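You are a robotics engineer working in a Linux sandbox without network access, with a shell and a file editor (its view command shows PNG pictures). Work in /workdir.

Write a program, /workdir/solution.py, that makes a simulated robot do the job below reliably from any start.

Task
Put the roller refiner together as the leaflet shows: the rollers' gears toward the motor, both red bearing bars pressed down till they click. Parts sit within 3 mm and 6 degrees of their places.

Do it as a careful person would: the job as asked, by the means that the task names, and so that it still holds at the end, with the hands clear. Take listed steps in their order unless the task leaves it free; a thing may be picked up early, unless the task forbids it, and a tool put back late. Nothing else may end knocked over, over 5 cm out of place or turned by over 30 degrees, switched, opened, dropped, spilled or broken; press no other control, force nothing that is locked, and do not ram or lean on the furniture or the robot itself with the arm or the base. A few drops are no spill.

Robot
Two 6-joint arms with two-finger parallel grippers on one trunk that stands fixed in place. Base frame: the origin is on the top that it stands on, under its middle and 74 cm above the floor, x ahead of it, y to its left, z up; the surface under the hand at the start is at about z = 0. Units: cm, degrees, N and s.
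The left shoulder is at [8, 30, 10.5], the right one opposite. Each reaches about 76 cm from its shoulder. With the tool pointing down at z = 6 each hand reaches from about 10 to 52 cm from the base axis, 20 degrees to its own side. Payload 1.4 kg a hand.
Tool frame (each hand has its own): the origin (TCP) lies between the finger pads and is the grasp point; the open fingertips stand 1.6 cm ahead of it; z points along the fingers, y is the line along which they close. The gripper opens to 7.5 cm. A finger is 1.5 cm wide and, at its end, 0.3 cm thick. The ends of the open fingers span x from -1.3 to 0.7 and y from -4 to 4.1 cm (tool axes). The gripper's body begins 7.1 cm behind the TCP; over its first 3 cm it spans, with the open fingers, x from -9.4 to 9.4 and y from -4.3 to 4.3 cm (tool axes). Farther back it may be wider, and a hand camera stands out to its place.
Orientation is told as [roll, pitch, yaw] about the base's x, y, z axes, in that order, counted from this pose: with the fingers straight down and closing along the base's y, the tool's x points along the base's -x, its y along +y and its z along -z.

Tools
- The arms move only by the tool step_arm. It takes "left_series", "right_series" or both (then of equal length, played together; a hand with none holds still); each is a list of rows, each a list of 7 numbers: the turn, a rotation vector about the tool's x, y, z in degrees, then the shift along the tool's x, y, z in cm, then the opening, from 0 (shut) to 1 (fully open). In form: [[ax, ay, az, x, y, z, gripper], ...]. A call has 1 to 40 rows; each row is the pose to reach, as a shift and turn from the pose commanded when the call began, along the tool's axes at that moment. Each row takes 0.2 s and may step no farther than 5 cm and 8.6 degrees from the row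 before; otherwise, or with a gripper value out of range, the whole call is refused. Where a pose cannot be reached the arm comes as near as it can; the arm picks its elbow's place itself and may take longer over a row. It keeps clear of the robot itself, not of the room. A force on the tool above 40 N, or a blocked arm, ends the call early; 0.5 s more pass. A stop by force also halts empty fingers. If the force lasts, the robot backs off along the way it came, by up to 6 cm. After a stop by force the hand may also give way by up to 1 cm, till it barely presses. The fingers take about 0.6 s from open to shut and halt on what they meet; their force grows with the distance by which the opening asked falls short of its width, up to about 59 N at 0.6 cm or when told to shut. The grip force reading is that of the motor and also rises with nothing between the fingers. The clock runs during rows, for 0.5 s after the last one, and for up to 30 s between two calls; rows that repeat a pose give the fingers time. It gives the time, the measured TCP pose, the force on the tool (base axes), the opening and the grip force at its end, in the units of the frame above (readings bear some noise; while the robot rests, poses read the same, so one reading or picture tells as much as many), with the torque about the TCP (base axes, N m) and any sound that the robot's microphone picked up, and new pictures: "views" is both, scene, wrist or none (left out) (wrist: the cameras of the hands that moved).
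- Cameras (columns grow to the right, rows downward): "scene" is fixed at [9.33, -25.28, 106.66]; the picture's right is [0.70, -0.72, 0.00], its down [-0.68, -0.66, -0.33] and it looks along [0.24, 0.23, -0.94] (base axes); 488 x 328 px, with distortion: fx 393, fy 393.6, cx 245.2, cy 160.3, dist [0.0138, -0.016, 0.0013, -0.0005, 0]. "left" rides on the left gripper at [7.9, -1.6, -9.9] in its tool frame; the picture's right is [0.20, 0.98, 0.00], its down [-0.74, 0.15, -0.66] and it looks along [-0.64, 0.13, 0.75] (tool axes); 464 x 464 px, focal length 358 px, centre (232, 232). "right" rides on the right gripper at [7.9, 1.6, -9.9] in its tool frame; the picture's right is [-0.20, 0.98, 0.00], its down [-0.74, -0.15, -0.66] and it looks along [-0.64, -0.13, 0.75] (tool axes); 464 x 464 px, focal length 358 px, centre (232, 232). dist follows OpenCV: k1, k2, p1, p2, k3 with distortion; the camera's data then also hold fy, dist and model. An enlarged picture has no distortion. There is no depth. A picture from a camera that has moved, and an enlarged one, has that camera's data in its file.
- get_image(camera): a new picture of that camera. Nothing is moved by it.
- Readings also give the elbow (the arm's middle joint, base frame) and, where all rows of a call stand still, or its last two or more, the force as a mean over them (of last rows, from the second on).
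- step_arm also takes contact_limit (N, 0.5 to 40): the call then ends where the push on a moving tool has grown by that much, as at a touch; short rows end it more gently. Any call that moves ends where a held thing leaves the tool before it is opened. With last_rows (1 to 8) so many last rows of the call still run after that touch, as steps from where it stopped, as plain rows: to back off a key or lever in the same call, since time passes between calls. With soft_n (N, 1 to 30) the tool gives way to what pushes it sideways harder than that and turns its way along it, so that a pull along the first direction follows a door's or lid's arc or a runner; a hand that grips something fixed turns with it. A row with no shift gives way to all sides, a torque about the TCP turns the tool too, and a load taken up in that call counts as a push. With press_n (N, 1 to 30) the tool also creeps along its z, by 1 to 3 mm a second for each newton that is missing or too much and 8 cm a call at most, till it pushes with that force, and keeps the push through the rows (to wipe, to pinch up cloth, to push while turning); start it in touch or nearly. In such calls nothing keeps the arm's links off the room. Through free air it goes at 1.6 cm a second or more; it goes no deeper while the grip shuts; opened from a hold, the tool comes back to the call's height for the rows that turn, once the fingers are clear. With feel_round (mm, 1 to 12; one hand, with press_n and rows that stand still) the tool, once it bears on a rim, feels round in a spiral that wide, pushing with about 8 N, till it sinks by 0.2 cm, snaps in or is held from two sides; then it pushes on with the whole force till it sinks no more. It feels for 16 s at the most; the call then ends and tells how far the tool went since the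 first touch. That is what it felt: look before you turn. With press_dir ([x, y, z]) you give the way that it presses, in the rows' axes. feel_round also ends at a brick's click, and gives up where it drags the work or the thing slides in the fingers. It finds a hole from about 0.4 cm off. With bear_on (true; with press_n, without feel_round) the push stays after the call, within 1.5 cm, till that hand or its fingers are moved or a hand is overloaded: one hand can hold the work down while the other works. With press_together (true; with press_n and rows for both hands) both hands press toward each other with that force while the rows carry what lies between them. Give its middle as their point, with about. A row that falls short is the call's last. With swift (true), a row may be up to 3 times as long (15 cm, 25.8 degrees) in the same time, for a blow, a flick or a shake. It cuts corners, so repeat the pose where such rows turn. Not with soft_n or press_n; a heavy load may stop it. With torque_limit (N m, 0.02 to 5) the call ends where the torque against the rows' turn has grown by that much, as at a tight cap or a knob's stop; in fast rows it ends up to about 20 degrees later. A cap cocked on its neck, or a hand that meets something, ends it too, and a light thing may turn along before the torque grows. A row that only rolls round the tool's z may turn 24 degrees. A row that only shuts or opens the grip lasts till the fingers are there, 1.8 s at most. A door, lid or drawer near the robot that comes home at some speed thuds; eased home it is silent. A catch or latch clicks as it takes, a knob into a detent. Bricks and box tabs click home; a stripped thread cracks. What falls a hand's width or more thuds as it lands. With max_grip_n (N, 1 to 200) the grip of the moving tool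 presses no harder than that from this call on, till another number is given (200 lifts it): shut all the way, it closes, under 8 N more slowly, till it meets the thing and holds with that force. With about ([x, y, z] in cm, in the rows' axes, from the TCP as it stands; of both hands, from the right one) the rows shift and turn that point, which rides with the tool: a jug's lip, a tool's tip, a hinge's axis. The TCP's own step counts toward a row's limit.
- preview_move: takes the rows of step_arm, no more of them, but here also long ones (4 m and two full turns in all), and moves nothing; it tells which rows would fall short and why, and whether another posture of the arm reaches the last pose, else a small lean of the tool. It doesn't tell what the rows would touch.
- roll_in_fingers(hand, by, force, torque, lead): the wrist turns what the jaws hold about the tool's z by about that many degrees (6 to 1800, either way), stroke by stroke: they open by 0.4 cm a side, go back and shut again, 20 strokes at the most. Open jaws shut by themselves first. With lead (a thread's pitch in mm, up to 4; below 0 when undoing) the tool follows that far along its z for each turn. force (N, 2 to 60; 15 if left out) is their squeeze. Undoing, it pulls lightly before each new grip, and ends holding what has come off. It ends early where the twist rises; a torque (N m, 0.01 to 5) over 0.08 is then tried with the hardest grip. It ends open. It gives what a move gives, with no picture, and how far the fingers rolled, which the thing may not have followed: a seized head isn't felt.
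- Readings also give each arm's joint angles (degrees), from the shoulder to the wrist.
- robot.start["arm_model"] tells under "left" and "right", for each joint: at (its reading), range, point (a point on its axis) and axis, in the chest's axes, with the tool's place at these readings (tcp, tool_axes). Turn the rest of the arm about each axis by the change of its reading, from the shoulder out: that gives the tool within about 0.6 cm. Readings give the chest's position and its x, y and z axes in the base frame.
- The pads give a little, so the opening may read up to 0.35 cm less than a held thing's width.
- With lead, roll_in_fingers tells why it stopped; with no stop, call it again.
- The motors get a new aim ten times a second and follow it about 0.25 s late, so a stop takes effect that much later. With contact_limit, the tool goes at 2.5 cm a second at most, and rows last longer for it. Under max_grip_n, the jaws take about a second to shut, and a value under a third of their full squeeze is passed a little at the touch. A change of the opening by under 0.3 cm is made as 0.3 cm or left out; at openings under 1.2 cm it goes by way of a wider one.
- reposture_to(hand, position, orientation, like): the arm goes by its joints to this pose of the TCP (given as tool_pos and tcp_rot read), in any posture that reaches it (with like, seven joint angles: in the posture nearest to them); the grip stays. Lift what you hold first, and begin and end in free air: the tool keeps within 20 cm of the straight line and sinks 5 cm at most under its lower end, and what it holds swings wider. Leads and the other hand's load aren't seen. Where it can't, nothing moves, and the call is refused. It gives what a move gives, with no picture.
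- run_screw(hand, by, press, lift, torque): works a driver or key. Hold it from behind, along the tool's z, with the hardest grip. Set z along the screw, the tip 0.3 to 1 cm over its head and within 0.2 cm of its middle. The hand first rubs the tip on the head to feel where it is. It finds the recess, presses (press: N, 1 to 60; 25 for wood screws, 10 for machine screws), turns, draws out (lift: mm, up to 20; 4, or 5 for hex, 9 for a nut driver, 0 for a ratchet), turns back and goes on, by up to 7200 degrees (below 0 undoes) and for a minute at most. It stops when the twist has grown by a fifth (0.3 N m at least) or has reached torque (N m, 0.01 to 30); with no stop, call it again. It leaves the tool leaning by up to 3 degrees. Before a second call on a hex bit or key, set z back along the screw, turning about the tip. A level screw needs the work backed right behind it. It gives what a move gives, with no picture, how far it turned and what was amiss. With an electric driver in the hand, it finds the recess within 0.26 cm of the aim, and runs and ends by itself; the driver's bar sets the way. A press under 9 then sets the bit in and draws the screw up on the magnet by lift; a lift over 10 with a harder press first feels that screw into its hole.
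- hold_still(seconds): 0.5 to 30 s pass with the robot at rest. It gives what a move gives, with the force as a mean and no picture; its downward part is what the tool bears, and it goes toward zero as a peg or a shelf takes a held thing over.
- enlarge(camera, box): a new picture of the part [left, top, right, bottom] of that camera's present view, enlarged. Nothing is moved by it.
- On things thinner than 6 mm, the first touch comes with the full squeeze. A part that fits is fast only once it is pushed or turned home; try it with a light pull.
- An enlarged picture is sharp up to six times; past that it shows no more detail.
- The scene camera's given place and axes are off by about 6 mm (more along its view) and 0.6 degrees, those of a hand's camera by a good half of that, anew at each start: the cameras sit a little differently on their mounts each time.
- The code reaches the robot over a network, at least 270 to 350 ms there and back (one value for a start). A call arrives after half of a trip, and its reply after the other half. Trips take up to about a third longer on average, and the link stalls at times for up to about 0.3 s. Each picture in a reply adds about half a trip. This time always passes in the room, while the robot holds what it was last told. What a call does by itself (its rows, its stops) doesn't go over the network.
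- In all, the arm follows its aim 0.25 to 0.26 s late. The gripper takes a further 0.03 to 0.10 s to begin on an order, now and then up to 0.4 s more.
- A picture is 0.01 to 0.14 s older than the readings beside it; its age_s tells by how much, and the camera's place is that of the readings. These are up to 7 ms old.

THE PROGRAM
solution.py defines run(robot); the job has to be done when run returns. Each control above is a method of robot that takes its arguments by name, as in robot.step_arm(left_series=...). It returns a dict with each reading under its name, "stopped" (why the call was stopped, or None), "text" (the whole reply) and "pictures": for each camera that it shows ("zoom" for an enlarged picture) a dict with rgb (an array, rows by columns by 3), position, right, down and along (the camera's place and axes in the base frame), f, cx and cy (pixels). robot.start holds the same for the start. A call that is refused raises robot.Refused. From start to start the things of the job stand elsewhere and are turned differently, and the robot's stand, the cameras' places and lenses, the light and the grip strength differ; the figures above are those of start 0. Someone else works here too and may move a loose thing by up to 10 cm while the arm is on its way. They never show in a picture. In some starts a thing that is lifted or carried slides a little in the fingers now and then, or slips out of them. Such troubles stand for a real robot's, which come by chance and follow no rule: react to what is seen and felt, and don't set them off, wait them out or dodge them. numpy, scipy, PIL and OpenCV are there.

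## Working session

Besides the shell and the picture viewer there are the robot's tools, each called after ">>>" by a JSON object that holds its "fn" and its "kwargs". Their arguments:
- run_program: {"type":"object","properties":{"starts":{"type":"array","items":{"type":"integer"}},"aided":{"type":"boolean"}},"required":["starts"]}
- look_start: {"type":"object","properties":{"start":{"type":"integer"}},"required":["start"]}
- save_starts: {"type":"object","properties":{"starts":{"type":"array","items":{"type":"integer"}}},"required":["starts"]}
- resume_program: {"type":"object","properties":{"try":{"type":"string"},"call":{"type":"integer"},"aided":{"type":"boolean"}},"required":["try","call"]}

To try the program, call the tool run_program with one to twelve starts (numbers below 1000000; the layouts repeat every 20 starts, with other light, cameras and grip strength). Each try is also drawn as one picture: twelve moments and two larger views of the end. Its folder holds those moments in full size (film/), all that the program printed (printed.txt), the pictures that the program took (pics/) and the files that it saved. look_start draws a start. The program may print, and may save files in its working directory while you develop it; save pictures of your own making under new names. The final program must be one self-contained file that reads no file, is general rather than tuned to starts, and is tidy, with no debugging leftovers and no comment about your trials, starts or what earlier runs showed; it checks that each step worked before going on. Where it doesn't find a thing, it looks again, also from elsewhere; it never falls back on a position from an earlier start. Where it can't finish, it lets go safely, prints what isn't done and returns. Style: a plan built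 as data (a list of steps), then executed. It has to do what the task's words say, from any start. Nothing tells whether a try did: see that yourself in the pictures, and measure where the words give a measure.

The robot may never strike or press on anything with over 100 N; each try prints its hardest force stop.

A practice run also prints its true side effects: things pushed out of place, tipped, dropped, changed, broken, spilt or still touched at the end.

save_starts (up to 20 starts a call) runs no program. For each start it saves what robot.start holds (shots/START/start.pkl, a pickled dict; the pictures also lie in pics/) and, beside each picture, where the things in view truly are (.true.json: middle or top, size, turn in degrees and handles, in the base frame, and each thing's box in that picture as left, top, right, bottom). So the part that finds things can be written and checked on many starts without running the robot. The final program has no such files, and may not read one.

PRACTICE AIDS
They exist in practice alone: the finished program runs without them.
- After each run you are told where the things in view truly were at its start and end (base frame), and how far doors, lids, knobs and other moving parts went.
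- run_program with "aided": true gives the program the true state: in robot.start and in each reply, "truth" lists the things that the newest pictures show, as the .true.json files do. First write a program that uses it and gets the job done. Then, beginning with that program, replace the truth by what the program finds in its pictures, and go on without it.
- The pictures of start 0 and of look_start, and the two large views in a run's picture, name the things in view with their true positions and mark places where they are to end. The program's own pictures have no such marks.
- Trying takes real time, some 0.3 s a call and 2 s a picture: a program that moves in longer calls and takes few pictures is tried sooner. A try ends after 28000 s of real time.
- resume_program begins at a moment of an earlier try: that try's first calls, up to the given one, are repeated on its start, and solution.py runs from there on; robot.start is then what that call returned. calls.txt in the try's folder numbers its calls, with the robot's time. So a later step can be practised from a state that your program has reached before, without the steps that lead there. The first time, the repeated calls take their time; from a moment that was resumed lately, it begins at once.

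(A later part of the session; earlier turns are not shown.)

```bash
cd /workdir && cat dev/src/55_parts.py dev/src/60_cell.py
```

```text
# ------------------------------------------------------------------- parts

@dataclass(eq=False)
class Grip:
    """The tool's pose in a part's frame, the width between the pads, and what it costs to choose it."""
    tool: np.ndarray
    width: float
    cost: float = 0.0


def grips(width, closing, approach, points, cost=0.0, pitches=(-35, -20, 0, 20, 35)):
    """Grips whose pads meet the part at (x, y, z, extra cost), leaning about the closing line."""
    axes = [np.c_[np.cross(y, approach), y, approach] for y in (np.array(closing), -np.array(closing))]
    return [Grip(pose(R, point) @ spin(Y, pitch) @ shift(z=PAD - TIP), width, cost + extra)
            for *point, extra in points for R in axes for pitch in pitches]


@dataclass(eq=False)
class Kind:
    """What is known of a kind of part.

    paint, patch, patch_size: its telling colour, and where and how wide that is on it.
    rests: how it may lie, each with the turn after which it looks the same.
    alike: the turns that leave it as it is.
    gates: the heights over its seat at which it is about to enter something.
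    play: how far beside and above its seat it may be seen and still count as in it.
    """
    name: str
    shape: Shape
    weight: float
    paint: str
    patch: tuple
    patch_size: float
    rests: list
    alike: np.ndarray
    gates: tuple
    play: tuple
    grips: list

    def more_grips(self):
        """Grips that lean a little differently, for a part that lies awkwardly."""
        pad = shift(z=TIP - PAD)
        return [Grip(grip.tool @ pad @ spin(Y, pitch) @ inv(pad), grip.width, grip.cost + 0.5)
                for grip in self.grips for pitch in (-10, -5, 5, 10)]


ALONG_X, ALONG_Y, ALONG_Z, FROM_ABOVE = (1, 0, 0), (0, 1, 0), (0, 0, 1), (0, 0, -1)
END_FOR_END = spin(Z, np.array([0, 180]))
PAN = Kind(
    "pan", pan_shape(), 1.4, "steel", (0, 0, 0.8), 8, [(np.eye(4), 180)], END_FOR_END, (7.3, 1.0), (0.22, 0.35),
    grips(0.1, ALONG_X, FROM_ABOVE, [(8.45, y, 1.2, abs(y) / 3) for y in (0, -1.5, 1.5)])
    + grips(0.1, ALONG_Y, FROM_ABOVE, [(x, 3.62, 1, 1) for x in (0, -4, 4)]))
ROLLER = Kind(
    "roller", roller_shape(), 4.2, "brass", (5.5, 0, 0), 3, [(np.eye(4), 360)],
    spin(X, np.arange(0, 360, 7.5)), (4.9, 3.4), (0.35, 0.35),
    grips(4, ALONG_Y, FROM_ABOVE, [(x, 0, 0, abs(x - 0.4) / 2) for x in (0.4, -0.6, 1.4)]))
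BAR = Kind(
    "bar", bar_shape(), 0.3, "red", (0, 0, 0.3), 10,
    [(spin(X, 90), 360), (np.eye(4), 180), (spin(X, 180), 180)], END_FOR_END, (3.1,), (0.35, 0.9),
    grips(1.2, ALONG_Y, FROM_ABOVE, [(x, 0, 0.6, abs(x)) for x in (0, -1.2, 1.2)])
    + grips(1.1, ALONG_Z, ALONG_Y, [(x, -0.2, 0.55, abs(x) / 8) for x in (-2.05, 2.05, -5.8, 5.8)])
    + grips(1.2, ALONG_Y, ALONG_Z, [(x, 0, 0.45, 1) for x in (-2.05, 2.05, -5.8, 5.8)])
    + grips(1.1, ALONG_X, ALONG_Y, [(x, -0.15, -1.25, 4) for x in (-4.1, 4.1)]))
HOPPER = Kind(
    "hopper", hopper_shape(), 0.5, "blue", (0, 0, 2.2), 6,
    [(np.eye(4), 180), (spin(Y, 63), 360), (spin(Y, 180), 180), (spin(X, 80), 360)],
    END_FOR_END, (2.0,), (0.35, 0.3),
    grips(5.4, ALONG_X, FROM_ABOVE, [(0, y, 3.4, abs(y) / 2) for y in (0, -1.2, 1.2)])
    + grips(0.3, ALONG_Y, FROM_ABOVE, [(x, 3.35, 3.6, 1.5) for x in (0, -1.2, 1.2)],
            pitches=(-50, -35, -20, 0, 20, 35, 50))
    + grips(0.3, ALONG_X, FROM_ABOVE, [(2.55, y, 3.5, 1.5) for y in (0, -1.8, 1.8)])
    + grips(7, ALONG_Y, ALONG_X, [(-1.7, 0, 3.2, 2)], pitches=np.arange(-75, 76, 15))
    + grips(5.4, ALONG_X, ALONG_Y, [(0, -2.2, 3.4, 2)]))
CHUTE = Kind(
    "chute", chute_shape(), 1.0, "steel", (0.3, 0, 0.7), 6,
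    [(spin(Y, -21), 360), (np.eye(4), 360), (spin(Y, 137), 360), (spin(Y, 180), 360)],
    np.eye(4)[None], (4.2, 2.3), (0.35, 0.3),
    grips(0.2, ALONG_Y, FROM_ABOVE, [(x, y, z, extra) for y in (-3.65, 3.65) for x, z, extra in
                                     ((-1.3, 2.1, 0.3), (1.6, 1.3, 0), (0.3, 2.3, 0.6), (2.3, 0.6, 0.3))],
          pitches=(-50, -35, -20, 0, 20, 35, 50)))

# Shut fingertips just over the middle of a bar.
PRESSES = [grip for closing in (ALONG_X, ALONG_Y) for grip in grips(0, closing, FROM_ABOVE, [(0, 0, 2.2, 0)])]


@dataclass(eq=False)
class Part:
    """One part. Its pose is None while it is lost or in a hand; its seat is set once it sits.

    last: its pose when it got lost; tries: how often it was offered up since it was picked.
    """
    kind: Kind
    pose: np.ndarray = None
    seat: np.ndarray = None
    last: np.ndarray = None
    tries: int = 0


def patches(kind, views, points, taken):
    """The places on a grid where a kind's paint stands out most, one by one."""
    paint, count = mosaic(views, lambda view: view.paint(kind.paint), points)
    paint *= np.sqrt(np.minimum(count / 3, 1))
    for shape, T in taken:
        for height in (0, carry(T, [shape.middle])[0, Z]):
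            paint[shape.distance(carry(inv(T), points * (1, 1, 0) + (0, 0, height)), 1) < 0.7] = 0
    width = 0.35 * kind.patch_size / (points[1, 0, X] - points[0, 0, X])
    amount = cv2.GaussianBlur(paint, (0, 0), width) - 0.8 * cv2.GaussianBlur(paint, (0, 0), 2.5 * width)
    while amount.max() > 0.025:
        place = points[np.unravel_index(amount.argmax(), amount.shape)]
        amount[norm(points - place, axis=-1) < 1.5 + 0.5 * kind.patch_size] = 0
        yield place


def credit(kind, T, views, others):
    """From 0 to 1: less where a part would be in the place of something else, or lacks its colour."""
    shape, share = kind.shape, 1.0
    if any(other is shape and apart(T, P, shape.middle)[0] < 1 for other, P in others):
        return 0.0
    if kind.paint == "steel":
        points = shape.middle + shape.half * box(*[np.linspace(-0.8, 0.8, 9)] * 3)
        points = carry(T, points[shape.distance(points) < 0.3])
        share = np.concatenate([[0]] + [sample(view.paint("steel"), view.pixels(points)[None])[0]
                                        [view.shows(points, others)] for view in views]).mean()
    sunk = -clearance([(shape, T)], others + [(TABLE, shift(z=-0.3))], 0)
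    return np.clip(2 - 2.5 * sunk, 0, 1) * min(0.3 + 1.5 * share, 1)


def recognise(kind, place, floor, views, others):
    """The best fit of a part that rests at about a height, with its patch of paint near a place."""
    def merit(view):
        eye = view.camera[:3, 3]
        shown = view.shows(place + box((-3, 0, 3), (-3, 0, 3), [0]) * kind.shape.radius / 5, others)
        return shown.mean() ** 2 * (eye[Z] - place[Z]) / norm(eye - place) ** 2

    views = [view for view in sorted(views, key=merit, reverse=True)[:4] if merit(view) > 0.002]
    fits = []
    for view in views[:2]:
        scale = view.focal / norm(view.camera[:3, 3] - place)
        step = min(np.degrees(9 / (scale * kind.shape.radius)), 15)
        for rest, period in kind.rests:
            lift = floor - carry(rest, kind.shape.corners)[:, Z].min()
            patch = carry(rest, [kind.patch])[0]
            poses = (shift(*place[:2], lift) @ spin(Z, np.arange(0, period, step)) @ shift(*-patch[:2]) @ rest)
            for T in search([view], kind.shape, poses, 3.5 * scale, others, 3):
                fits.append(track([view], kind.shape, T, leeway((6, 6, 5), 1), others))
    fits = [track(views, kind.shape, fit.pose, leeway(4, 0.6), others)
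            for fit in sorted(fits, key=lambda fit: -fit.worth)[:8]]
    for fit in fits:
        fit.credit = credit(kind, fit.pose, views, others)
    return max(fits, key=lambda fit: fit.worth, default=Fit(np.eye(4)))


# ---------------------------------------------------------------- the cell

def body(margin):
    """The robot's pole and its arms' bases and feet, with a margin that is less round the pole."""
    d, e = margin, 0.3 * margin
    solids = [lathe(Z, (0, 0), [(0, 4.5 + e), (7 + e, 4.5 + e)], 12), lathe(Z, (0, 0), [(7, 3), (90, 3)], 8)]
    for y in (-30, 30):
        foot = rounded((2.2 - d, 9.8 + d), (y - 10.2 - d, y + 10.2 + d), d + 0.1, 2)
        solids += [lathe(Z, (6, y), [(0, 5 + d), (14 + d, 5 + d)], 12), prism(Z, (0, 0.6 + d), foot)]
    return Shape([(solid, "black") for solid in solids], gap=1)


BODY, KEEP_OUT = body(0), body(2)
TABLE = Shape([(box((-15, 80), (-100, 70), (-20, 0)), "table")], gap=20)
# The room that the leaflet takes up behind its foot, where its place is known and where it isn't.
LEAFLET, BACKDROP = (Shape([(prism(Y, (-y, y), [(-1.2, -1), (13.6, 28), (40, 28), (40, -1)]), "paper")], gap=2)
                     for y in (25, 40))
ENVELOPE = Shape([(box((-5.2, 5.2), (-7, 7), (0, PIN_TOP)), "cream"),
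                  (box((-6, 12.2), (-11.3, 10), (0, 8.3)), "cream")], gap=2)
LOOSE_TOP = 6.3
PARKED = np.array([35, -25, 95, 70, 0, 0.0])
LINK_BALLS = 12


class Cell:
    """The robot's surroundings, as far as they are known, and safe ways through them."""

    def __init__(self, robot):
        self.robot, self.random = robot, np.random.default_rng(0)
        self.arms = [Arm(robot, "left"), Arm(robot, "right")]
        self.refiner, self.leaflet = None, (BACKDROP, shift(x=45))
        self.parts, self.shunned = [], []

    def other(self, arm):
        return self.arms[arm is self.arms[0]]

    def holder(self):
        return next((arm for arm in self.arms if arm.load), None)

    def seated(self, seat):
        return next((part for part in self.parts if part.seat is seat), None)

    @contextlib.contextmanager
    def risking(self, arm, posture):
        """Notes a posture as one to shun, should a setback come of it."""
        try:
            yield
        except Setback as setback:
            self.shunned.append((arm, posture, 8 if isinstance(setback, NoWay) else 3))
            raise

    def dislike(self, arm, postures):
        """What postures cost for being like shunned ones."""
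        return sum(cost * np.nan_to_num(np.exp(-(norm(postures - posture, axis=-1) / 30) ** 2))
                   for owner, posture, cost in self.shunned if owner is arm)

    def lying(self, without=None):
        return [(part.kind.shape, part.pose) for part in self.parts
                if part is not without and part.pose is not None]

    def scenery(self, without=None):
        """What may hide a part from a camera."""
        return [(REFINER, self.refiner), (BOARD, shift(z=-0.3) @ self.refiner), (BODY, np.eye(4))] + self.lying(without)

    def obstacles(self, without=None):
        """What a hand must not touch. The supports lie a little low, as the fingertips may graze them."""
        return self.scenery(without) + [(TABLE, shift(z=-0.3)), (KEEP_OUT, np.eye(4)), self.leaflet]

    def zones(self):
        """What an arm keeps out of when it travels."""
        if self.refiner is None:
            return [(TABLE, shift(z=12.5)), self.leaflet]
        tall = [(shape, T) for shape, T in self.lying() if carry(T, shape.corners)[:, Z].max() > LOOSE_TOP]
        return [(TABLE, shift(z=LOOSE_TOP)), self.leaflet, (ENVELOPE, self.refiner)] + tall

    def gaps(self, arm, postures, only_links=False):
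        """For each posture, the gap from the arm to each thing that it must not touch, itself included."""
        centres, radii = arm.balls(postures)
        last = LINK_BALLS if only_links else len(radii)
        spans = norm(centres[:, LINK_BALLS:, None] - centres[:, None, :4], axis=-1) - radii[:4]
        columns = [spans.min(2) - radii[LINK_BALLS:]]
        columns += [(shape.distance(carry(inv(T), centres), 8) - radii)[:, 2:last]
                    for shape, T in self.zones() + [(TABLE, np.eye(4)), (BODY, np.eye(4))]]
        return np.stack([column.min(1) for column in columns], axis=1)

    def route(self, arm, goal):
        """Postures that lead to a goal. The margin may be less only near both ends."""
        others, other_radii = self.other(arm).balls(self.other(arm).q)

        def gaps(postures):
            centres, radii = arm.balls(postures)
            spans = (cdist(centres.reshape(-1, 3), others) - other_radii).min(1)
            return np.c_[self.gaps(arm, postures), (spans.reshape(centres.shape[:2]) - radii).min(1)]

        def free(postures):
            away = cdist(arm.tool(postures)[:, :3, 3], end_tools)
            needed = np.minimum((end_gaps + 0.3 * away[..., None]).min(1), margin) - 0.2
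            return (gaps(postures) > needed).all(1) & (slack(postures) >= min(slack(ends).min(), 0) - 1)

        def open_way(a, b):
            return free(np.linspace(a, b, int(np.abs(a - b).max() / 1.5) + 2)).all()

        if slack(goal) < 0:
            raise NoWay(f"the {arm.name} arm doesn't reach there")
        ends, margin = np.array([arm.q, goal]), 2.5
        end_gaps, end_tools = gaps(ends), arm.tool(ends)[:, :3, 3]
        if open_way(*ends):
            return ends[1:]
        above = arm.solve(shift(z=np.arange(2, 16, 2))[:, None] @ arm.tool(ends)).reshape(-1, 6)
        for count, margin in ((150, 2.5), (600, 2.5), (1200, 1.8), (1200, 1.2)):
            mix = self.random.choice([0, 0, 0.3, 0.5, 0.7, 1, 1], (count, 1))
            scatter = self.random.normal(size=(count, 6)) * self.random.choice([3, 6, 12, 30], (count, 1))
            nodes = ends[0] + mix * (ends[1] - ends[0]) + scatter + [0, -5, 0, 0, 0, 0]
            nodes = np.vstack([nodes, above[slack(above) > 0]])
            nodes = np.vstack([ends, nodes[free(nodes)]])
            lengths = cdist(nodes, nodes, w=[1, 1, 1, 0.5, 0.5, 0.2]) ** 1.2 + 15
            checked = {}
            while len(checked) < count:
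                before = dijkstra(lengths, indices=1, return_predecessors=True)[1]
                if before[0] < 0:
                    break
                chain = [0]
                while chain[-1] != 1:
                    chain.append(before[chain[-1]])
                for a, b in zip(chain, chain[1:]):
                    if (a, b) not in checked:
                        checked[a, b] = open_way(nodes[a], nodes[b])
                    if not checked[a, b]:
                        lengths[a, b] = lengths[b, a] = 0
                        break
                else:
                    return nodes[chain[1:]]
        raise NoWay(f"the {arm.name} arm finds no free way")

    def travel(self, arm, goal):
        arm.sweep(self.route(arm, goal))

    def park(self, arm):
        goal = PARKED * [arm.side, 1, 1, 1, 1, 1]
        if np.abs(arm.q - goal).max() > 3:
            self.travel(arm, goal)

    def viewpoints(self, arm, target, distances, count, slant=0.5, spread=1):
        """Safe postures in which the camera sees a point beside the fingers."""
        def basis(z, hint):
            x = unit(np.cross(hint, z))
            return np.stack([x, np.cross(z, x), z], axis=-1)

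        random = self.random
        line = unit(np.c_[random.normal(size=(count, 2)) * slant, -np.ones(count)])
        ray = unit((0, -0.34, 1) + spread * random.uniform(-1, 1, (count, 3)) * (0.25, 0.08, 0))
        R = basis(line, random.normal(size=(count, 3))) @ np.swapaxes(basis(ray, (0, 1, 0)), 1, 2)
        postures = arm.solve(pose(R, target - line * random.uniform(*distances, (count, 1))) @ inv(arm.mount))
        postures = postures[slack(postures) > 2][:count // 20]
        return postures[self.gaps(arm, postures).min(1) > 3] if len(postures) else postures

    def in_sight(self, arm, postures, points):
        """For each posture, which points the camera sees well, past the fingers."""
        cameras = arm.tool(postures) @ arm.mount
        local = carry(inv(cameras), points)
        pixels = local[..., :2] / np.maximum(local[..., 2:], 1) * FOCAL + IMAGE / 2
        free = sample(cv2.erode(free_pixels(arm.mount, arm.opening), np.ones((13, 13)), borderValue=0), pixels)
        distance = norm(local, axis=-1)
        steep = cameras[:, None, Z, 3] - points[:, Z] > 0.6 * distance
        seen = (free > 0.5) & (local[..., 2] > 5) & steep & (distance < 56)
        walls = [(BODY, np.eye(4))] + ([] if self.refiner is None else [(ENVELOPE, self.refiner)])
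        for row, camera in zip(seen, cameras):
            row[row] = ~hidden_by(walls, camera[:3, 3], points[row])
        return seen

    def picture(self, arm):
        other = self.other(arm)
        return View(arm, self.robot.get_image(camera=arm.name)["pictures"][arm.name], hand(other.tool(), other.opening))

    def picture_from(self, arm, posture):
        """A list of the one view from there; it is empty where the arm finds no way."""
        try:
            self.travel(arm, posture)
        except NoWay:
            return []
        return [self.picture(arm)]

    def look_at(self, arm, target, distances, count):
        """Views of a point from postures that differ as much as they can."""
        self.park(self.other(arm))
        postures = self.viewpoints(arm, target, distances, 5000)
        if not len(postures):
            return []
        chosen, views = [postures[cdist(postures, [arm.q]).argmin()]], []
        while len(chosen) < count:
            chosen.append(postures[cdist(postures, chosen).min(1).argmax()])
        while chosen:
            views += self.picture_from(arm, chosen.pop(cdist(chosen, [arm.q]).argmin()))
        return views

    def watch(self, holder, shape, hold, poses, way):
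        """Takes the other arm, clear of the holder's way, to where it adds most to the holder's views of its load.

        Gives a list of that arm, which is empty where it finds no such place.
        """
        def cost(q):
            others = [sureness(Eye(arm, q, hand(T @ hold, holder.opening)), T) for T in poses]
            return np.diagonal(np.linalg.inv(np.add(own, others)), 0, 1, 2).sum(0) @ [0.003, 0.003, 0.008, 1, 1, 0.3]

        def sureness(eye, T):
            middle = carry(T, [shape.middle])[0]
            return np.linalg.inv(eye.doubt(shape, T, middle, self.scenery())
                                 + eye.doubt(REFINER, self.refiner, middle, self.lying() + [(shape, T)]))

        arm, centre, path = self.other(holder), carry(poses[0], [shape.middle])[0], holder.solve(way)
        own = [sureness(Eye(holder, holder.solve(T @ hold)), T) for T in poses]
        others, other_radii = holder.balls(path)
        for margin in (4, 3.5, 3, 3, 3):
            postures = self.viewpoints(arm, centre - (0, 0, 1.5), (19, 36), 40000, slant=1, spread=1.6)
            centres, radii = arm.balls(postures)
            free = [(cdist(own_balls, others.reshape(-1, 3)) - np.tile(other_radii, len(path))
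                     - radii[:, None]).min() > margin for own_balls in centres]
            for q in sorted(postures[np.array(free, bool)][:120], key=cost)[:6]:
                with contextlib.suppress(NoWay):
                    self.travel(arm, q)
                    return [arm]
        return []

    def scan(self, points, times):
        """Takes pictures until each point was seen so many times, as far as the arms can."""
        views, wanted = [], np.full(len(points), times)
        for arm in sorted(self.arms, key=lambda arm: -arm.side * points[:, Y].mean()):
            own = (points[:, Y] * arm.side >= 0) & (wanted > 0)
            if own.sum() <= len(points) / 10:
                continue
            self.park(self.other(arm))
            targets = points[own][self.random.choice(own.sum(), 24)]
            postures = np.vstack([self.viewpoints(arm, target, (28, 45), 1000) for target in targets])
            if not len(postures):
                continue
            seen = self.in_sight(arm, postures, points) & (points[:, Y] * arm.side > -8)
            eyes = (arm.tool(postures) @ arm.mount)[:, :3, 3]
            while True:
                worth = seen @ wanted ** 2 / (1 + np.abs(postures - arm.q).max(1) / 400)
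                best = np.argmax(worth)
                if worth[best] < min(5, len(points) / 10):
                    break
                for view in self.picture_from(arm, postures[best]):
                    views.append(view)
                    wanted = np.maximum(wanted - seen[best], 0)
                seen[norm(eyes - eyes[best], axis=1) < 7] = False
        return views


def work_area():
    """Points on the table where parts may lie."""
    points = box(np.arange(2, 60, 4), np.arange(-66, 48, 4), [1])
    reach = np.hypot(points[:, X] - 6, np.abs(points[:, Y]) - 30)
    return points[(reach > 9) & (reach < 62) & (BODY.distance(points) > 2)]
```

```bash
cd /workdir && cat dev/src/65_survey.py dev/src/70_planner.py
```

```text
# ---------------------------------------------------------- finding things

SURE, LIKELY, FAINT = 10, 5.5, 4


def survey(cell):
    """Calibrates the cameras and arms on the refiner, and finds the leaflet and the parts."""
    cell.refiner = None
    for arm in cell.arms:
        arm.resync(arm.solve(shift(z=2) @ arm.tool()))
        cell.park(arm)
    views = cell.scan(work_area(), 2)
    guesses = find_board(views)
    target = np.mean([carry(T, [REFINER.middle])[0] for T in guesses], axis=0)
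    close = [view for arm in cell.arms[::-1] for view in cell.look_at(arm, target, (24, 36), 5)]
    views += close
    for arm in cell.arms:
        calibrate_mount(arm, [view for view in views if view.arm is arm])
    for reach in (70, 20):
        for view in close:
            view.update()
        fits, guess = max((([sight_refiner(view, T, reach) for view in close], T) for T in guesses),
                          key=lambda entry: sum(fit.score for fit in entry[0]))
        sightings = [(view, inv(view.camera) @ fit.pose) for view, fit in zip(close, fits) if fit.score > 0.25]
        if min(sum(view.arm is arm for view, _ in sightings) for arm in cell.arms) < 3:
            raise Setback("the refiner isn't seen well")
        guesses = [calibrate(cell.arms, sightings, guess)]
    for view in views:
        view.update()
    cell.refiner, foot = guesses[0], find_leaflet(views, guesses[0])
    cell.leaflet = (BACKDROP, cell.refiner @ shift(x=18.5)) if foot is None else (LEAFLET, foot)
    cell.parts = [Part(kind) for kind in (ROLLER, ROLLER, ROLLER, BAR, BAR, HOPPER, PAN, CHUTE)]
    for part in cell.parts:
        part.pose = spot(cell, part, views)


def nearest_first(cell, point):
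    return cell.arms if point[Y] > 0 else cell.arms[::-1]


def places_for(cell, part, views):
    """Where a part may lie, each with the height that it would rest at: as it last did, on the table, on top."""
    kind, others = part.kind, cell.scenery(part)[2:]
    if part.last is not None:
        yield carry(part.last, [kind.patch])[0], carry(part.last, kind.shape.corners)[:, Z].min()
    table = grid((-4, cell.refiner[X, 3] + 25), (-72, 54), 0.5, 3.5 if kind is ROLLER else 1.8)
    on_top = grid(*(cell.refiner[:2, 3:] + (-16, 16)), 0.5, WALL_TOP + 2)
    for area, floor, count in ((table, 0.7, 8), (on_top, WALL_TOP + 0.7, 2)):
        for place in itertools.islice(patches(kind, views, area, others), count):
            yield place, floor


def spot(cell, part, views):
    """The pose of a part, or None. Where the views leave a doubt, a closer look decides."""
    kind, others, doubtful = part.kind, cell.scenery(part), []
    for place, floor in places_for(cell, part, views):
        fit = recognise(kind, place, floor, views, others)
        if fit.worth > SURE:
            return fit.pose
        if fit.worth > FAINT / 2:
            doubtful.append((fit, floor))
    for fit, floor in sorted(doubtful, key=lambda entry: -entry[0].worth)[:3]:
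        place = carry(fit.pose, [kind.patch])[0]
        close = next(filter(None, (cell.look_at(arm, place, (22, 30), 2) for arm in nearest_first(cell, place))), [])
        fit = recognise(kind, place, floor, views + close, others)
        if fit.worth > LIKELY:
            return fit.pose
    return None


def find(cell, part):
    """Looks for a lost part round where it last was, and then everywhere."""
    area = work_area()
    near = [] if part.last is None else [area[norm(area[:, :2] - part.last[:2, 3], axis=1) < 15]]
    for points in near + [area]:
        if part.pose is None and len(points):
            part.pose = spot(cell, part, cell.scan(points, 2))


def lose(part, T):
    part.pose, part.seat, part.last = None, None, T


def sight_part(views, part, T, others):
    """The fit of a part that the last of some close views should show about at a pose.

    Its turn is known better in the other hand than where it lies.
    """
    doubt = 0.6 if part.pose is None else 2
    turns = pose(p=T[:3, 3]) @ spin(Z, doubt * np.array([0, -2.5, 2.5])) @ pose(T[:3, :3])
    fit = sight(views[-1], part.kind.shape, turns, 30, leeway(doubt, 0.3), others)
    if len(views) > 1:
        both = max((track(views, part.kind.shape, guess, leeway(doubt, 0.3), others) for guess in (T, fit.pose)),
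                   key=lambda fit: fit.worth)
        return both if both.score > 0.7 * fit.score else fit
    return fit


def centred(hold, aligned):
    """A hold, in line with one in which the pads have pulled the part into their middle."""
    off = inv(aligned) @ hold
    return aligned @ shift(off[X, 3], 0, off[Z, 3]) @ spin(Y, turn_of(off)[Y])


def pinched(view, shape, T):
    """From 0 to 1: how well both pads of the view's hand touch a part at a pose."""
    pads = box([0], (-view.opening / 2, view.opening / 2), np.linspace(-1, TIP, 10))
    gap = shape.distance(carry(inv(T) @ view.tool, pads)).reshape(2, -1).min(1).max()
    return np.clip(2 - gap / 0.4, 0.1, 1)


def refit(views, shape, guesses, others, hold=None):
    """Fits a part near the first guess; a looser fit counts only where the views clearly favour it.

    With a hold, the first view's hand has the part, which is the less likely the farther it has slid.
    A thick part stays in line with the pads, so one view alone only tells how it has slid and swung.
    """
    tool, turns, shifts = views[0].tool, 1, 1
    if hold is not None and len(views) == 1 and views[0].opening > 0.8:
        guesses = [tool @ inv(centred(inv(T) @ tool, hold)) for T in guesses]
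        turns, shifts = np.array([(0.15, 1, 0.15), (1, 0.15, 1)])
    near = track(views, shape, guesses[0], leeway(0.8 * turns, 0.12 * shifts, tool), others, 6)
    loose = [track(views, shape, T, leeway(2.5 * turns, 0.35 * shifts, tool), others, 14) for T in guesses]
    for fit in [near] + loose:
        if hold is not None and fit.seen:
            T = fit.seen[views[0]]
            slide = norm(carry(tool @ inv(hold), shape.corners) - carry(T, shape.corners), axis=1)
            fit.credit = pinched(views[0], shape, T) / (1 + 0.15 * slide.mean() ** 2)
    far = max(loose, key=lambda fit: fit.worth)
    return far if far.worth > near.worth + 0.5 else near


def slid(views, shape, hold, others):
    """The poses that best suit a part, had it slid between the pads of the first view's hand."""
    pad = shift(z=TIP - PAD)
    x, z, pitch = box(np.linspace(-1.4, 1.4, 5), np.linspace(-0.7, 2.1, 5), np.arange(-24, 25, 4)).T
    poses = views[0].tool @ pad @ spin(Y, pitch) @ shift(x, 0, z) @ inv(hold @ pad)
    return search(views, shape, [T for T in poses if pinched(views[0], shape, T) > 0.5], 12, others, 4)


def seat_error(kind, T, seat):
    """How far a pose is beside and off the height of a seat, and the angle to the nearest alike pose."""
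    error = np.subtract(*carry(np.array([T, seat]), [kind.shape.middle])[:, 0])
    return np.array([norm(error[:2]), abs(error[Z]), apart(seat @ kind.alike, T)[1].min()])


def is_in(kind, T, seat):
    return (seat_error(kind, T, seat) < (*kind.play, 4.5)).all()


def anchored(cell, views):
    """The views, with their cameras placed by the refiner as surely as they show it."""
    views, loads = list(views), [load for arm in cell.arms for load in arm.solids()[4:]]
    for view in views:
        view.give, view.pivot = leeway(0.5, 0.25), carry(cell.refiner, [REFINER.middle])[0]
        fit = sight(view, REFINER, [cell.refiner], 14, view.give, cell.lying() + loads)
        if fit.worth > LIKELY:
            view.place(cell.refiner @ inv(fit.pose) @ view.camera)
            view.give = np.linalg.cholesky(fit.doubt @ fit.doubt.T + leeway(0.05, 0.025) ** 2)
    return views


def gauge(cell, part, views, guesses, hold=None):
    """The fit of a part on or over the refiner. Depth is unsure, so poses along each view are tried too."""
    fit = Fit(guesses[0])
    for view in views[:2] + views[:1]:
        ray = unit(guesses[-1][:3, 3] - view.camera[:3, 3])
        guesses = guesses + [shift(*depth * ray) @ guesses[-1] for depth in (-0.5, 0.5)]
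        fit, before = refit(views, part.kind.shape, guesses, cell.scenery(part), hold), fit
        if fit.worth < before.worth + 0.3:
            return max(fit, before, key=lambda fit: fit.worth)
        guesses = [fit.pose]
    return fit


def sits(cell, part, seat, eyes=()):
    """Whether a part that lies about at a seat is in it. Where there is a doubt, more views decide."""
    goal, views = cell.refiner @ seat, anchored(cell, map(cell.picture, eyes))
    middle = carry(goal, [part.kind.shape.middle])[0]
    for arm in [None] + nearest_first(cell, middle):
        if arm:
            views += anchored(cell, cell.look_at(arm, middle, (20, 28), 2))
        fit = gauge(cell, part, views, [part.pose])
        if len(views) > 1 and fit.worth > FAINT and is_in(part.kind, fit.pose, goal):
            part.pose, part.seat = goal, seat
            return True
    lose(part, goal)
    if fit.worth > LIKELY:
        part.pose = fit.pose
    return False


# ---------------------------------------------------------- choosing grips

CLEAR_HEIGHT, MEETING_BACK, HAND_OVER_COST, SET_DOWN_COST = 13.5, 6.0, 8, 30


def back_off(tool):
    """The tool's pose when it has backed out along its own axis, clear of what lies about."""
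    distance = (CLEAR_HEIGHT - tool[..., Z, 3]) / np.maximum(-tool[..., Z, Z], 0.5)
    return tool @ shift(z=-np.clip(distance, 2.5, 7.5))


def openings(grip):
    return np.unique(np.clip(grip.width + np.array([0.8, 1.4, 2.4]), 1.3, FULL_OPENING))[::-1]


def cost_of_room(degrees):
    return np.where(degrees > 1.5, (np.maximum(12 - degrees, 0) / 7) ** 2, np.inf)


def cost_of_gap(gap):
    return (max(0.8 - gap, 0) / 0.3) ** 2 if gap > 0.05 else np.inf


@dataclass
class Stance:
    """How a hand stands at a site: which of the part's alike poses it takes, and how wide it opens."""
    cost: float = np.inf
    pose: np.ndarray = None
    opening: float = 0.0


class Site:
    """A pose of a part, at which a hand is to take it up or set it down, straight up or down."""

    def __init__(self, cell, part, T):
        self.cell, self.shape = cell, part.kind.shape
        self.poses, self.obstacles = T @ part.kind.alike, cell.obstacles(part)
        on_refiner = ENVELOPE.distance(carry(inv(cell.refiner) @ T, self.shape.points)).min() < 0
        clear = BOARD_TOP + PIN_TOP + 1.2 if on_refiner else LOOSE_TOP + 1.2
        self.lift = max(clear - carry(T, self.shape.corners)[:, Z].min(), 2)
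        self.stance = functools.cache(self.stance)

    def postures(self, arm, tools):
        return arm.solve(np.array([tools, back_off(tools), shift(z=self.lift) @ tools]))

    def strain(self, arm, grip):
        """For each alike pose, what the arm's limits, a lean, a grazing view and reaching over the part cost."""
        tools = self.poses @ grip.tool
        postures, sight_line = self.postures(arm, tools), tools[:, :3, :3] @ unit(arm.mount[:3, 3])
        lean, slant = np.degrees(np.arccos(np.clip([-tools[:, Z, Z], sight_line[:, Z]], -1, 1)))
        beyond = np.maximum(arm.side * (self.poses - tools)[:, Y, 3] - 4, 0)
        return (cost_of_room(slack(postures).min(0)) + (lean / 50) ** 2 + (np.maximum(slant - 55, 0) / 20) ** 2
                + beyond / 3 + self.cell.dislike(arm, postures[0]))

    def stance(self, arm, grip):
        best, strain = Stance(), self.strain(arm, grip)
        for k in np.argsort(strain):
            if strain[k] >= best.cost:
                break
            tool = self.poses[k] @ grip.tool
            gap = clearance(hand(tool, grip.width), self.obstacles, 0.8)
            if strain[k] + cost_of_gap(gap) >= best.cost:
                continue
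            for height in (1.5, self.lift / 2, self.lift):
                gap = clearance(hand(shift(z=height) @ tool, grip.width), self.obstacles, gap)
            gap = min(gap, self.cell.gaps(arm, self.postures(arm, tool), only_links=True).min() / 2)
            way_in = between(tool, back_off(tool), [0, 0.15, 0.5, 1])
            for opening in openings(grip):
                if strain[k] + cost_of_gap(gap) >= best.cost:
                    break
                hands = [solid for T in way_in for solid in hand(T, opening)]
                least = clearance(hands, self.obstacles + [(self.shape, self.poses[k])], gap)
                if strain[k] + cost_of_gap(least) < best.cost:
                    best = Stance(strain[k] + cost_of_gap(least), self.poses[k], opening)
        return best

    def options(self, arm, grips):
        """The grips that work here, as (cost, grip), the best first."""
        costs = [(grip.cost + self.stance(arm, grip).cost, grip) for grip in grips]
        return sorted((entry for entry in costs if entry[0] < np.inf), key=lambda entry: entry[0])


def seat_site(cell, part, seat):
    """The site just over a seat: as low as a hand must be able to bring the part."""
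    return Site(cell, part, shift(z=0.6 * part.kind.play[1]) @ cell.refiner @ seat)


def free_site(cell, arm):
    """A free spot on the table or the board for an arm's load, near where both arms reach; or None."""
    part, shape, scenery = arm.load, arm.load.kind.shape, cell.scenery()
    spots = cell.random.uniform((12, -45, 0), (38, 45, 360), (1500, 3))
    for (x, y, yaw), (rest, _) in itertools.product(sorted(spots, key=lambda s: norm(s[:2] - (17, 0))), part.kind.rests):
        T = shift(x, y, -carry(rest, shape.corners)[:, Z].min()) @ spin(Z, yaw) @ rest
        if BOARD.distance(carry(inv(cell.refiner) @ T, shape.points)).min() < 0.5:
            T = shift(z=BOARD_TOP) @ T
        if clearance([(shape, T)], scenery[:1] + scenery[2:], 3) >= 3 and clearance([(shape, T)], scenery[1:2]) > 0.2:
            site = Site(cell, part, T)
            if site.stance(arm, arm.hold).cost < 12:
                return site
    return None


@dataclass
class Meeting:
    """Where the giving arm holds a part out, and how the other takes it."""
    cost: float = np.inf
    posture: np.ndarray = None
    grip: Grip = None
    tool: np.ndarray = None


@functools.cache
def meeting_postures(cell, arm):
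    """Postures in which an arm can hold a part out in front of the trunk, and what they cost."""
    count = 40000
    tools = pose(Rotation.random(count, cell.random).as_matrix(),
                 cell.random.uniform((15, -16, 14), (32, 16, 26), (count, 3)))
    postures = arm.solve(np.array([tools, tools @ shift(z=-MEETING_BACK)]))
    room = slack(postures).min(0)
    keep = np.flatnonzero(room > 5)
    keep = keep[np.minimum(*(cell.gaps(arm, q[keep]).min(1) for q in postures)) > 3]
    return postures[0, keep], cost_of_room(room[keep]) + tools[keep, Z, 3] / 20


def plan_meeting(cell, giver, hold, kind, options):
    """The best hand-over from a hold to one of the other arm's (cost, grip) options."""
    taker, best = cell.other(giver), Meeting()
    postures, posture_costs = meeting_postures(cell, giver)
    posture_costs = posture_costs + cell.dislike(giver, postures)
    held_out = giver.tool(postures) @ inv(hold.tool)
    backs = shift(z=-np.array([0, 1.5, 3.5, MEETING_BACK]))
    for (cost, grip), alike in itertools.product(options, kind.alike):
        if cost + 1.5 >= best.cost:
            break
        tool = alike @ grip.tool
        taking = [solid for T in tool @ backs for solid in hand(T, openings(grip)[0])]
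        leaving = [solid for T in hold.tool @ backs for solid in hand(T, openings(hold)[0])]
        gap = clearance(hand(tool, grip.width), leaving, 2)
        cost += cost_of_gap(clearance(hand(hold.tool, hold.width), taking, gap) / 2.5) if gap > 0.3 else np.inf
        if cost + 1 >= best.cost:
            continue
        reached = taker.solve(held_out @ tool @ backs[[0, -1], None])
        costs = cost + posture_costs + cost_of_room(slack(reached).min(0))
        for k in np.argsort(costs)[:40]:
            if costs[k] >= best.cost:
                break
            (a, a_radii), (b, b_radii) = giver.balls(postures[k]), taker.balls(reached[0, k])
            spans = cdist(a, b) - a_radii[:, None] - b_radii
            if min(spans[:LINK_BALLS].min(), spans[:, :LINK_BALLS].min(), cell.gaps(taker, reached[:, k]).min()) > 3:
                best = Meeting(costs[k], postures[k], grip, tool)
    return best


@dataclass
class Pick:
    cost: float = np.inf
    part: Part = None
    arm: Arm = None
    grip: Grip = None
    site: Site = None


def plan_pick(cell, part, seat):
    """The arm and grip with which to pick a part up: to seat it, else to pass it on, else to lay it elsewhere."""
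    kind, lying, site, best = part.kind, Site(cell, part, part.pose), seat_site(cell, part, seat), Pick()
    easy = any(lying.stance(arm, grip).cost < 3 for arm in cell.arms for grip in kind.grips)
    choice = kind.grips if easy else kind.grips + kind.more_grips
    pairs = [(grip.cost, arm, grip) for arm in cell.arms for grip in choice]
    bounds = [cost + lying.strain(arm, grip).min() + site.strain(arm, grip).min() for cost, arm, grip in pairs]
    for k in np.argsort(bounds):
        cost, arm, grip = pairs[k]
        if bounds[k] < best.cost and cost + site.stance(arm, grip).cost < best.cost:
            cost += site.stance(arm, grip).cost + lying.stance(arm, grip).cost
            if cost < best.cost:
                best = Pick(cost, part, arm, grip, lying)
    if best.cost > HAND_OVER_COST + 3:
        picks = [(cost + HAND_OVER_COST, arm, grip) for arm in cell.arms for cost, grip in lying.options(arm, choice)]
        for cost, arm, grip in sorted(picks, key=lambda entry: entry[0]):
            if cost + 2 < best.cost:
                options = site.options(cell.other(arm), kind.grips)
                cost += min(plan_meeting(cell, arm, grip, kind, options).cost, SET_DOWN_COST)
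                if cost < best.cost:
                    best = Pick(cost, part, arm, grip, lying)
    return best
```

```bash
cd /workdir && cat dev/src/80_skills.py dev/src/90_plan.py; cat py; cat dev/solution_dev.py
```

```text
# ------------------------------------------------------------------ skills

HOVER = 2.6
SEARCH = [(0, 0), (0, 0), (0.2, 0), (-0.2, 0), (0, 0.2), (0, -0.2)]
CLICK_FORCES = (20, 27, 33)


def close_in(cell, arm, part, T, grip):
    """Steers an open hand onto a part by its camera, from where it stands backed off, and shuts it."""
    arm.way_out, lying, views, others = arm.tool(), part.pose is not None, [], cell.scenery(part)
    for tolerance in (0.25, 0.1):
        views.append(cell.picture(arm))
        views[-1].give *= 0.4
        fit = sight_part(views, part, T, others)
        distance, angle = apart(T, fit.pose, grip.tool[:3, 3])
        if fit.worth < (FAINT if distance < 0.7 else LIKELY):
            lose(part, T)
            raise Setback(f"the {part.kind.name} isn't where it was")
        T = fit.pose
        if lying:
            part.pose = T
            if distance > 1.2 or angle > 8:
                raise Setback(f"the {part.kind.name} lies a little differently")
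        arm.settle(T @ grip.tool @ shift(z=-HOVER), tolerance)
    arm.approach(T @ grip.tool)
    opening, hold = arm.jaws, centred(inv(T) @ arm.tool(), grip.tool)
    arm.set_jaws(0)
    view = cell.picture(arm)
    fit = refit([view], part.kind.shape, [view.tool @ inv(hold)], others, hold)
    if not arm.grips(grip.width) or fit.worth < FAINT:
        arm.set_jaws(opening)
        raise Setback(f"the fingers didn't close on the {part.kind.name} as they should")
    arm.load, arm.hold = part, Grip(inv(fit.pose) @ view.tool, grip.width)
    part.pose, part.seat, part.tries = None, None, 0


def check_hold(cell, arm):
    """Looks whether the load has slid in the fingers."""
    view, part = cell.picture(arm), arm.load
    if not arm.grips(arm.hold.width):
        raise Setback(f"the {part.kind.name} has slipped")
    shape, hold, others = part.kind.shape, arm.hold.tool, cell.scenery()
    fit = refit([view], shape, [view.tool @ inv(hold)] + slid([view], shape, hold, others), others, hold)
    if fit.worth > FAINT:
        arm.hold = Grip(inv(fit.pose) @ view.tool, arm.hold.width)


def pick_up(cell, pick):
    part, arm, grip, stance = pick.part, pick.arm, pick.grip, pick.site.stance(pick.arm, pick.grip)
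    cell.park(cell.other(arm))
    arm.jaws, part.pose = stance.opening, stance.pose
    with cell.risking(arm, arm.solve(part.pose @ grip.tool)):
        cell.travel(arm, arm.solve(back_off(part.pose @ grip.tool)))
        close_in(cell, arm, part, part.pose, grip)
    arm.way_out = shift(z=pick.site.lift) @ arm.tool()
    arm.withdraw()
    check_hold(cell, arm)


def hand_over(cell, giver, meeting):
    """Passes a part to the other hand."""
    part, taker, grip = giver.load, cell.other(giver), Grip(meeting.tool, meeting.grip.width)
    cell.park(taker)
    with cell.risking(giver, meeting.posture):
        cell.travel(giver, meeting.posture)
        check_hold(cell, giver)
        T, taker.jaws = giver.tool() @ inv(giver.hold.tool), openings(grip)[0]
        cell.travel(taker, taker.solve(T @ grip.tool @ shift(z=-MEETING_BACK)))
        close_in(cell, taker, part, T, grip)
    giver.load, giver.way_out, taker.way_out = None, giver.tool() @ shift(z=-MEETING_BACK), None
    giver.relax()
    giver.set_jaws(openings(giver.hold)[0])
    giver.withdraw()
    cell.park(giver)
    check_hold(cell, taker)


class Insertion:
    """Lowers a held part onto its seat, gate by gate, as the cameras of both arms see it."""

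    def __init__(self, cell, arm, site):
        self.cell, self.arm, self.part, self.kind, self.lift = cell, arm, arm.load, arm.load.kind, site.lift
        self.stance, self.hold = site.stance(arm, arm.hold), arm.hold.tool
        self.seat, self.eyes, self.worth = shift(z=-0.6 * self.kind.play[1]) @ self.stance.pose, [arm], 0

    def tool_at(self, height, aside=(0, 0)):
        return shift(*aside, height) @ self.seat @ self.hold

    def measure(self):
        """The part's pose. The hold is reckoned from it, which takes in what the arm reads wrongly."""
        cell, arm = self.cell, self.arm
        views = anchored(cell, map(cell.picture, self.eyes))
        T, own, before = arm.tool() @ inv(self.hold), views[0], arm.hold
        fit = gauge(cell, self.part, views, [T, own.tool @ inv(before.tool)], before.tool)
        if not 0 < 0.8 * self.worth < fit.worth:
            guesses = slid(views, self.kind.shape, before.tool, cell.scenery())[::-1]
            other = gauge(cell, self.part, views, [fit.pose] + guesses, before.tool)
            fit = other if other.worth > min(0.8 * self.worth, 2 * fit.worth) else fit
        if fit.worth < FAINT:
            if not self.worth:
                raise Setback(f"the {self.kind.name} isn't seen well over the refiner")
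            return T
        self.hold, self.worth = inv(fit.pose) @ arm.tool(), max(self.worth, fit.worth)
        arm.hold = Grip(inv(fit.seen[own]) @ own.tool, before.width)
        if (np.array(apart(before.tool, arm.hold.tool)) > (1, 7)).any():
            raise Setback(f"the {self.kind.name} has slid in the fingers")
        return fit.pose

    def offsets(self, tool):
        """How far the part's corners are from where a pose of the tool would have them."""
        corners = carry(inv(self.hold), self.kind.shape.corners)
        return carry(self.arm.tool(), corners) - carry(tool, corners)

    def line_up(self, height, aside):
        for _ in range(3):
            self.measure()
            off = np.abs(self.offsets(self.tool_at(height, aside)) * (1, 1, 0.4)).max()
            if off > 0.1:
                self.arm.settle(self.tool_at(height, aside), 0.06)
            if off < 0.4:
                return

    def lower(self, high, low, aside):
        """Lines the part up and goes down in short steps; tells whether nothing held it up."""
        self.line_up(high, aside)
        self.arm.way_out = self.tool_at(self.lift)
        for height in np.linspace(high, low, int((high - low) / 1.1) + 2)[1:]:
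            self.arm.approach(self.tool_at(height, aside))
            if self.offsets(self.tool_at(height))[:, Z].max() > 0.5:
                return False
        return True

    def pass_gate(self, high, low):
        """Gets from one height to the next; where the part is held up, tries a little to the side."""
        for aside in SEARCH:
            if self.lower(high, low, aside):
                return
            self.arm.approach(self.tool_at(high))
        raise Setback(f"the {self.kind.name} doesn't go in")

    def land(self, high):
        """Sets the part down from the last gate; where it drifts off the middle, tries against the drift."""
        for aside in SEARCH:
            for share in (0.6, 0.7, 0.8, 1):
                self.lower(high, -0.3, aside)
                T = self.measure()
                beside, above, _ = seat_error(self.kind, T, self.seat)
                if is_in(self.kind, T, self.seat) and beside < share * self.kind.play[0]:
                    return
                self.arm.approach(self.tool_at(high))
                if above > self.kind.play[1]:
                    break
                aside = aside - 0.6 * np.clip((T - self.seat)[:2, 3], -0.3, 0.3)
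        raise Setback(f"the {self.kind.name} doesn't go in")

    def run(self):
        cell, arm, gates = self.cell, self.arm, self.kind.gates
        cell.park(cell.other(arm))
        cell.travel(arm, arm.solve(self.tool_at(self.lift)))
        arm.settle(self.tool_at(self.lift), 0.3)
        way = np.array([self.tool_at(self.lift), self.tool_at(gates[0]), self.tool_at(0), back_off(self.tool_at(0))])
        self.eyes += cell.watch(arm, self.kind.shape, self.hold, way[1:3] @ inv(self.hold), way)
        for high, low in zip((self.lift, *gates), gates):
            self.pass_gate(high, low)
        self.land(gates[-1])


def let_go(arm, T, opening):
    """Leaves the load at the pose where it rests, and backs out."""
    arm.load.pose, arm.load, arm.way_out = T, None, back_off(arm.tool())
    arm.relax()
    arm.set_jaws(opening)
    arm.withdraw()


def set_down(cell):
    """Lays what a hand holds on a free spot."""
    arm = cell.holder()
    if arm:
        site = free_site(cell, arm)
        if site is None:
            raise Setback(f"there is no free spot for the {arm.load.kind.name}")
        stance = site.stance(arm, arm.hold)
        cell.park(cell.other(arm))
        arm.way_out = None
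        cell.travel(arm, arm.solve(shift(z=site.lift) @ stance.pose @ arm.hold.tool))
        check_hold(cell, arm)
        arm.way_out = arm.tool()
        arm.approach(shift(z=-0.2) @ stance.pose @ arm.hold.tool)
        let_go(arm, stance.pose, stance.opening)


def recover(cell):
    """Brings the arms into free air, and notes a part that has left the fingers."""
    for arm in cell.arms:
        if arm.load and arm.opening < max(arm.hold.width - 0.45, 0.08):
            lose(arm.load, arm.tool() @ inv(arm.hold.tool))
            arm.load = None
        arm.relax()
        if not arm.load and arm.jaws == 0:
            arm.set_jaws(arm.opening + 1.5)
        arm.withdraw()
        arm.resync(arm.q)


def fetch(cell, parts, seat):
    """Picks up the one of some parts that is easiest to bring to a seat."""
    pick = min((plan_pick(cell, part, seat) for part in parts), key=lambda pick: pick.cost)
    if pick.arm is None:
        for part in parts:
            lose(part, part.pose)
        raise Setback(f"there is no way to grip the {parts[0].kind.name}")
    pick_up(cell, pick)


def seat_load(cell, seat):
    """Sets the held part into its seat, with the other hand if that one does it better."""
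    arm = cell.holder()
    part, site, meeting = arm.load, seat_site(cell, arm.load, seat), Meeting()
    if site.stance(arm, arm.hold).cost > HAND_OVER_COST + 12:
        meeting = plan_meeting(cell, arm, arm.hold, part.kind, site.options(cell.other(arm), part.kind.grips))
    if meeting.cost < site.stance(arm, arm.hold).cost:
        hand_over(cell, arm, meeting)
        arm = cell.other(arm)
    part.tries += 1
    if site.stance(arm, arm.hold).pose is None or part.tries > 3:
        set_down(cell)
        raise Setback(f"the {part.kind.name} needs a new grip")
    insertion = Insertion(cell, arm, site)
    with cell.risking(arm, arm.solve(insertion.tool_at(0))):
        insertion.run()
    let_go(arm, insertion.seat, insertion.stance.opening)
    if not sits(cell, part, seat, insertion.eyes):
        raise Setback(f"the {part.kind.name} doesn't sit right")


def fit_part(cell, kind, seat):
    """Gets a part of that kind into a seat, unless one is there already."""
    if cell.seated(seat):
        return
    if not cell.holder():
        parts = [part for part in cell.parts if part.kind is kind and part.seat is None]
        for part in parts:
            find(cell, part)
        parts = [part for part in parts if part.pose is not None]
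        for part in parts:
            if (seat_error(kind, part.pose, cell.refiner @ seat) < (1, 1, 10)).all() and sits(cell, part, seat):
                return
        if not parts or any(part.pose is None for part in parts):
            raise Setback(f"the {kind.name} isn't to be seen")
        fetch(cell, parts, seat)
    seat_load(cell, seat)


def press(cell, arm, tool):
    """Presses down with shut fingertips from a pose just over something, harder each time, till it clicks."""
    clicks, arm.jaws = arm.clicks, 0
    cell.park(cell.other(arm))
    cell.travel(arm, arm.solve(back_off(tool)))
    arm.way_out = arm.tool()
    arm.settle(shift(z=0.5) @ tool, 0.2)
    tool = arm.tool() @ inv(anchored(cell, [cell.picture(arm)])[0].tool) @ tool
    arm.settle(shift(z=0.3) @ tool, 0.1)
    arm.approach(shift(z=-0.7) @ tool)
    arm.relax()
    for force in CLICK_FORCES:
        if arm.clicks == clicks:
            arm.push(force)
    arm.withdraw()
    return arm.clicks > clicks


def click_bar(cell, seat):
    """Presses on the middle of a bar. It may have clicked already as it was set in."""
    fit_part(cell, BAR, seat)
    bar = cell.seated(seat)
    site = Site(cell, bar, bar.pose)
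    options = [(cost, arm, grip) for arm in cell.arms for cost, grip in site.options(arm, PRESSES)]
    if not options:
        raise Setback("there is no way to press the bar")
    _, arm, grip = min(options, key=lambda option: option[0])
    tool = site.stance(arm, grip).pose @ grip.tool
    with cell.risking(arm, arm.solve(tool)):
        if not press(cell, arm, tool):
            bars = sum(part.kind is BAR and part.seat is not None for part in cell.parts)
            if not sits(cell, bar, seat, [arm]) or sum(arm.clicks for arm in cell.arms) < bars:
                raise Setback("the bar hasn't clicked")


def clear_hands(cell):
    for arm in cell.arms:
        cell.park(arm)


# -------------------------------------------------------------------- plan

ACROSS = spin(Z, 90)
BACK_BAR, FRONT_BAR = (shift(x=x, z=WALL_TOP) @ ACROSS for x in (WALL_X, -WALL_X))
PLAN = [
    ("look over the table", survey, ()),
    ("set the pan between the walls", fit_part, (PAN, shift(z=1.3) @ ACROSS)),
    ("lay a roller into the slots on the chute's side", fit_part, (ROLLER, shift(y=-SLOT_PITCH, z=5.6))),
    ("lay a roller into the middle slots", fit_part, (ROLLER, shift(z=5.6))),
    ("lay a roller into the last slots", fit_part, (ROLLER, shift(y=SLOT_PITCH, z=5.6))),
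    ("set a bar on the motor's wall", fit_part, (BAR, BACK_BAR)),
    ("press that bar till it clicks", click_bar, (BACK_BAR,)),
    ("set a bar on the front wall", fit_part, (BAR, FRONT_BAR)),
    ("press that bar till it clicks", click_bar, (FRONT_BAR,)),
    ("set the hopper on the tall pins", fit_part, (HOPPER, shift(y=SLOT_PITCH / 2, z=7.75) @ ACROSS)),
    ("set the chute on the low pins", fit_part, (CHUTE, shift(y=-9.2, z=4.6) @ inv(ACROSS))),
    ("take the hands away", clear_hands, ()),
]
ATTEMPTS = 16


def carry_out(cell, action, arguments):
    """Does a step, trying again after each setback; tells whether it is done."""
    for attempt in range(ATTEMPTS):
        try:
            if attempt:
                recover(cell)
            action(cell, *arguments)
            return True
        except (Setback, cell.robot.Refused) as setback:
            print("  setback:", setback)
    return False


def run(robot):
    cell = Cell(robot)
    for k, (text, action, arguments) in enumerate(PLAN):
        print("Step:", text)
        if not carry_out(cell, action, arguments):
            for action in (recover, set_down, clear_hands):
                carry_out(cell, action, ())
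            print("Not done:", "; ".join(step[0] for step in PLAN[k:]))
            return
    print("The refiner is put together.")
#!/bin/bash
cd /workdir; python3 dev/build.py; PYTHONPATH=$PYTHONPATH:/workdir/dev OMP_NUM_THREADS=1 OPENBLAS_NUM_THREADS=1 exec python3 "$@"
import sys;sys.path.insert(0,'/workdir/dev')
import main, devrun
def run(robot):
    devrun.run(robot, main)
```

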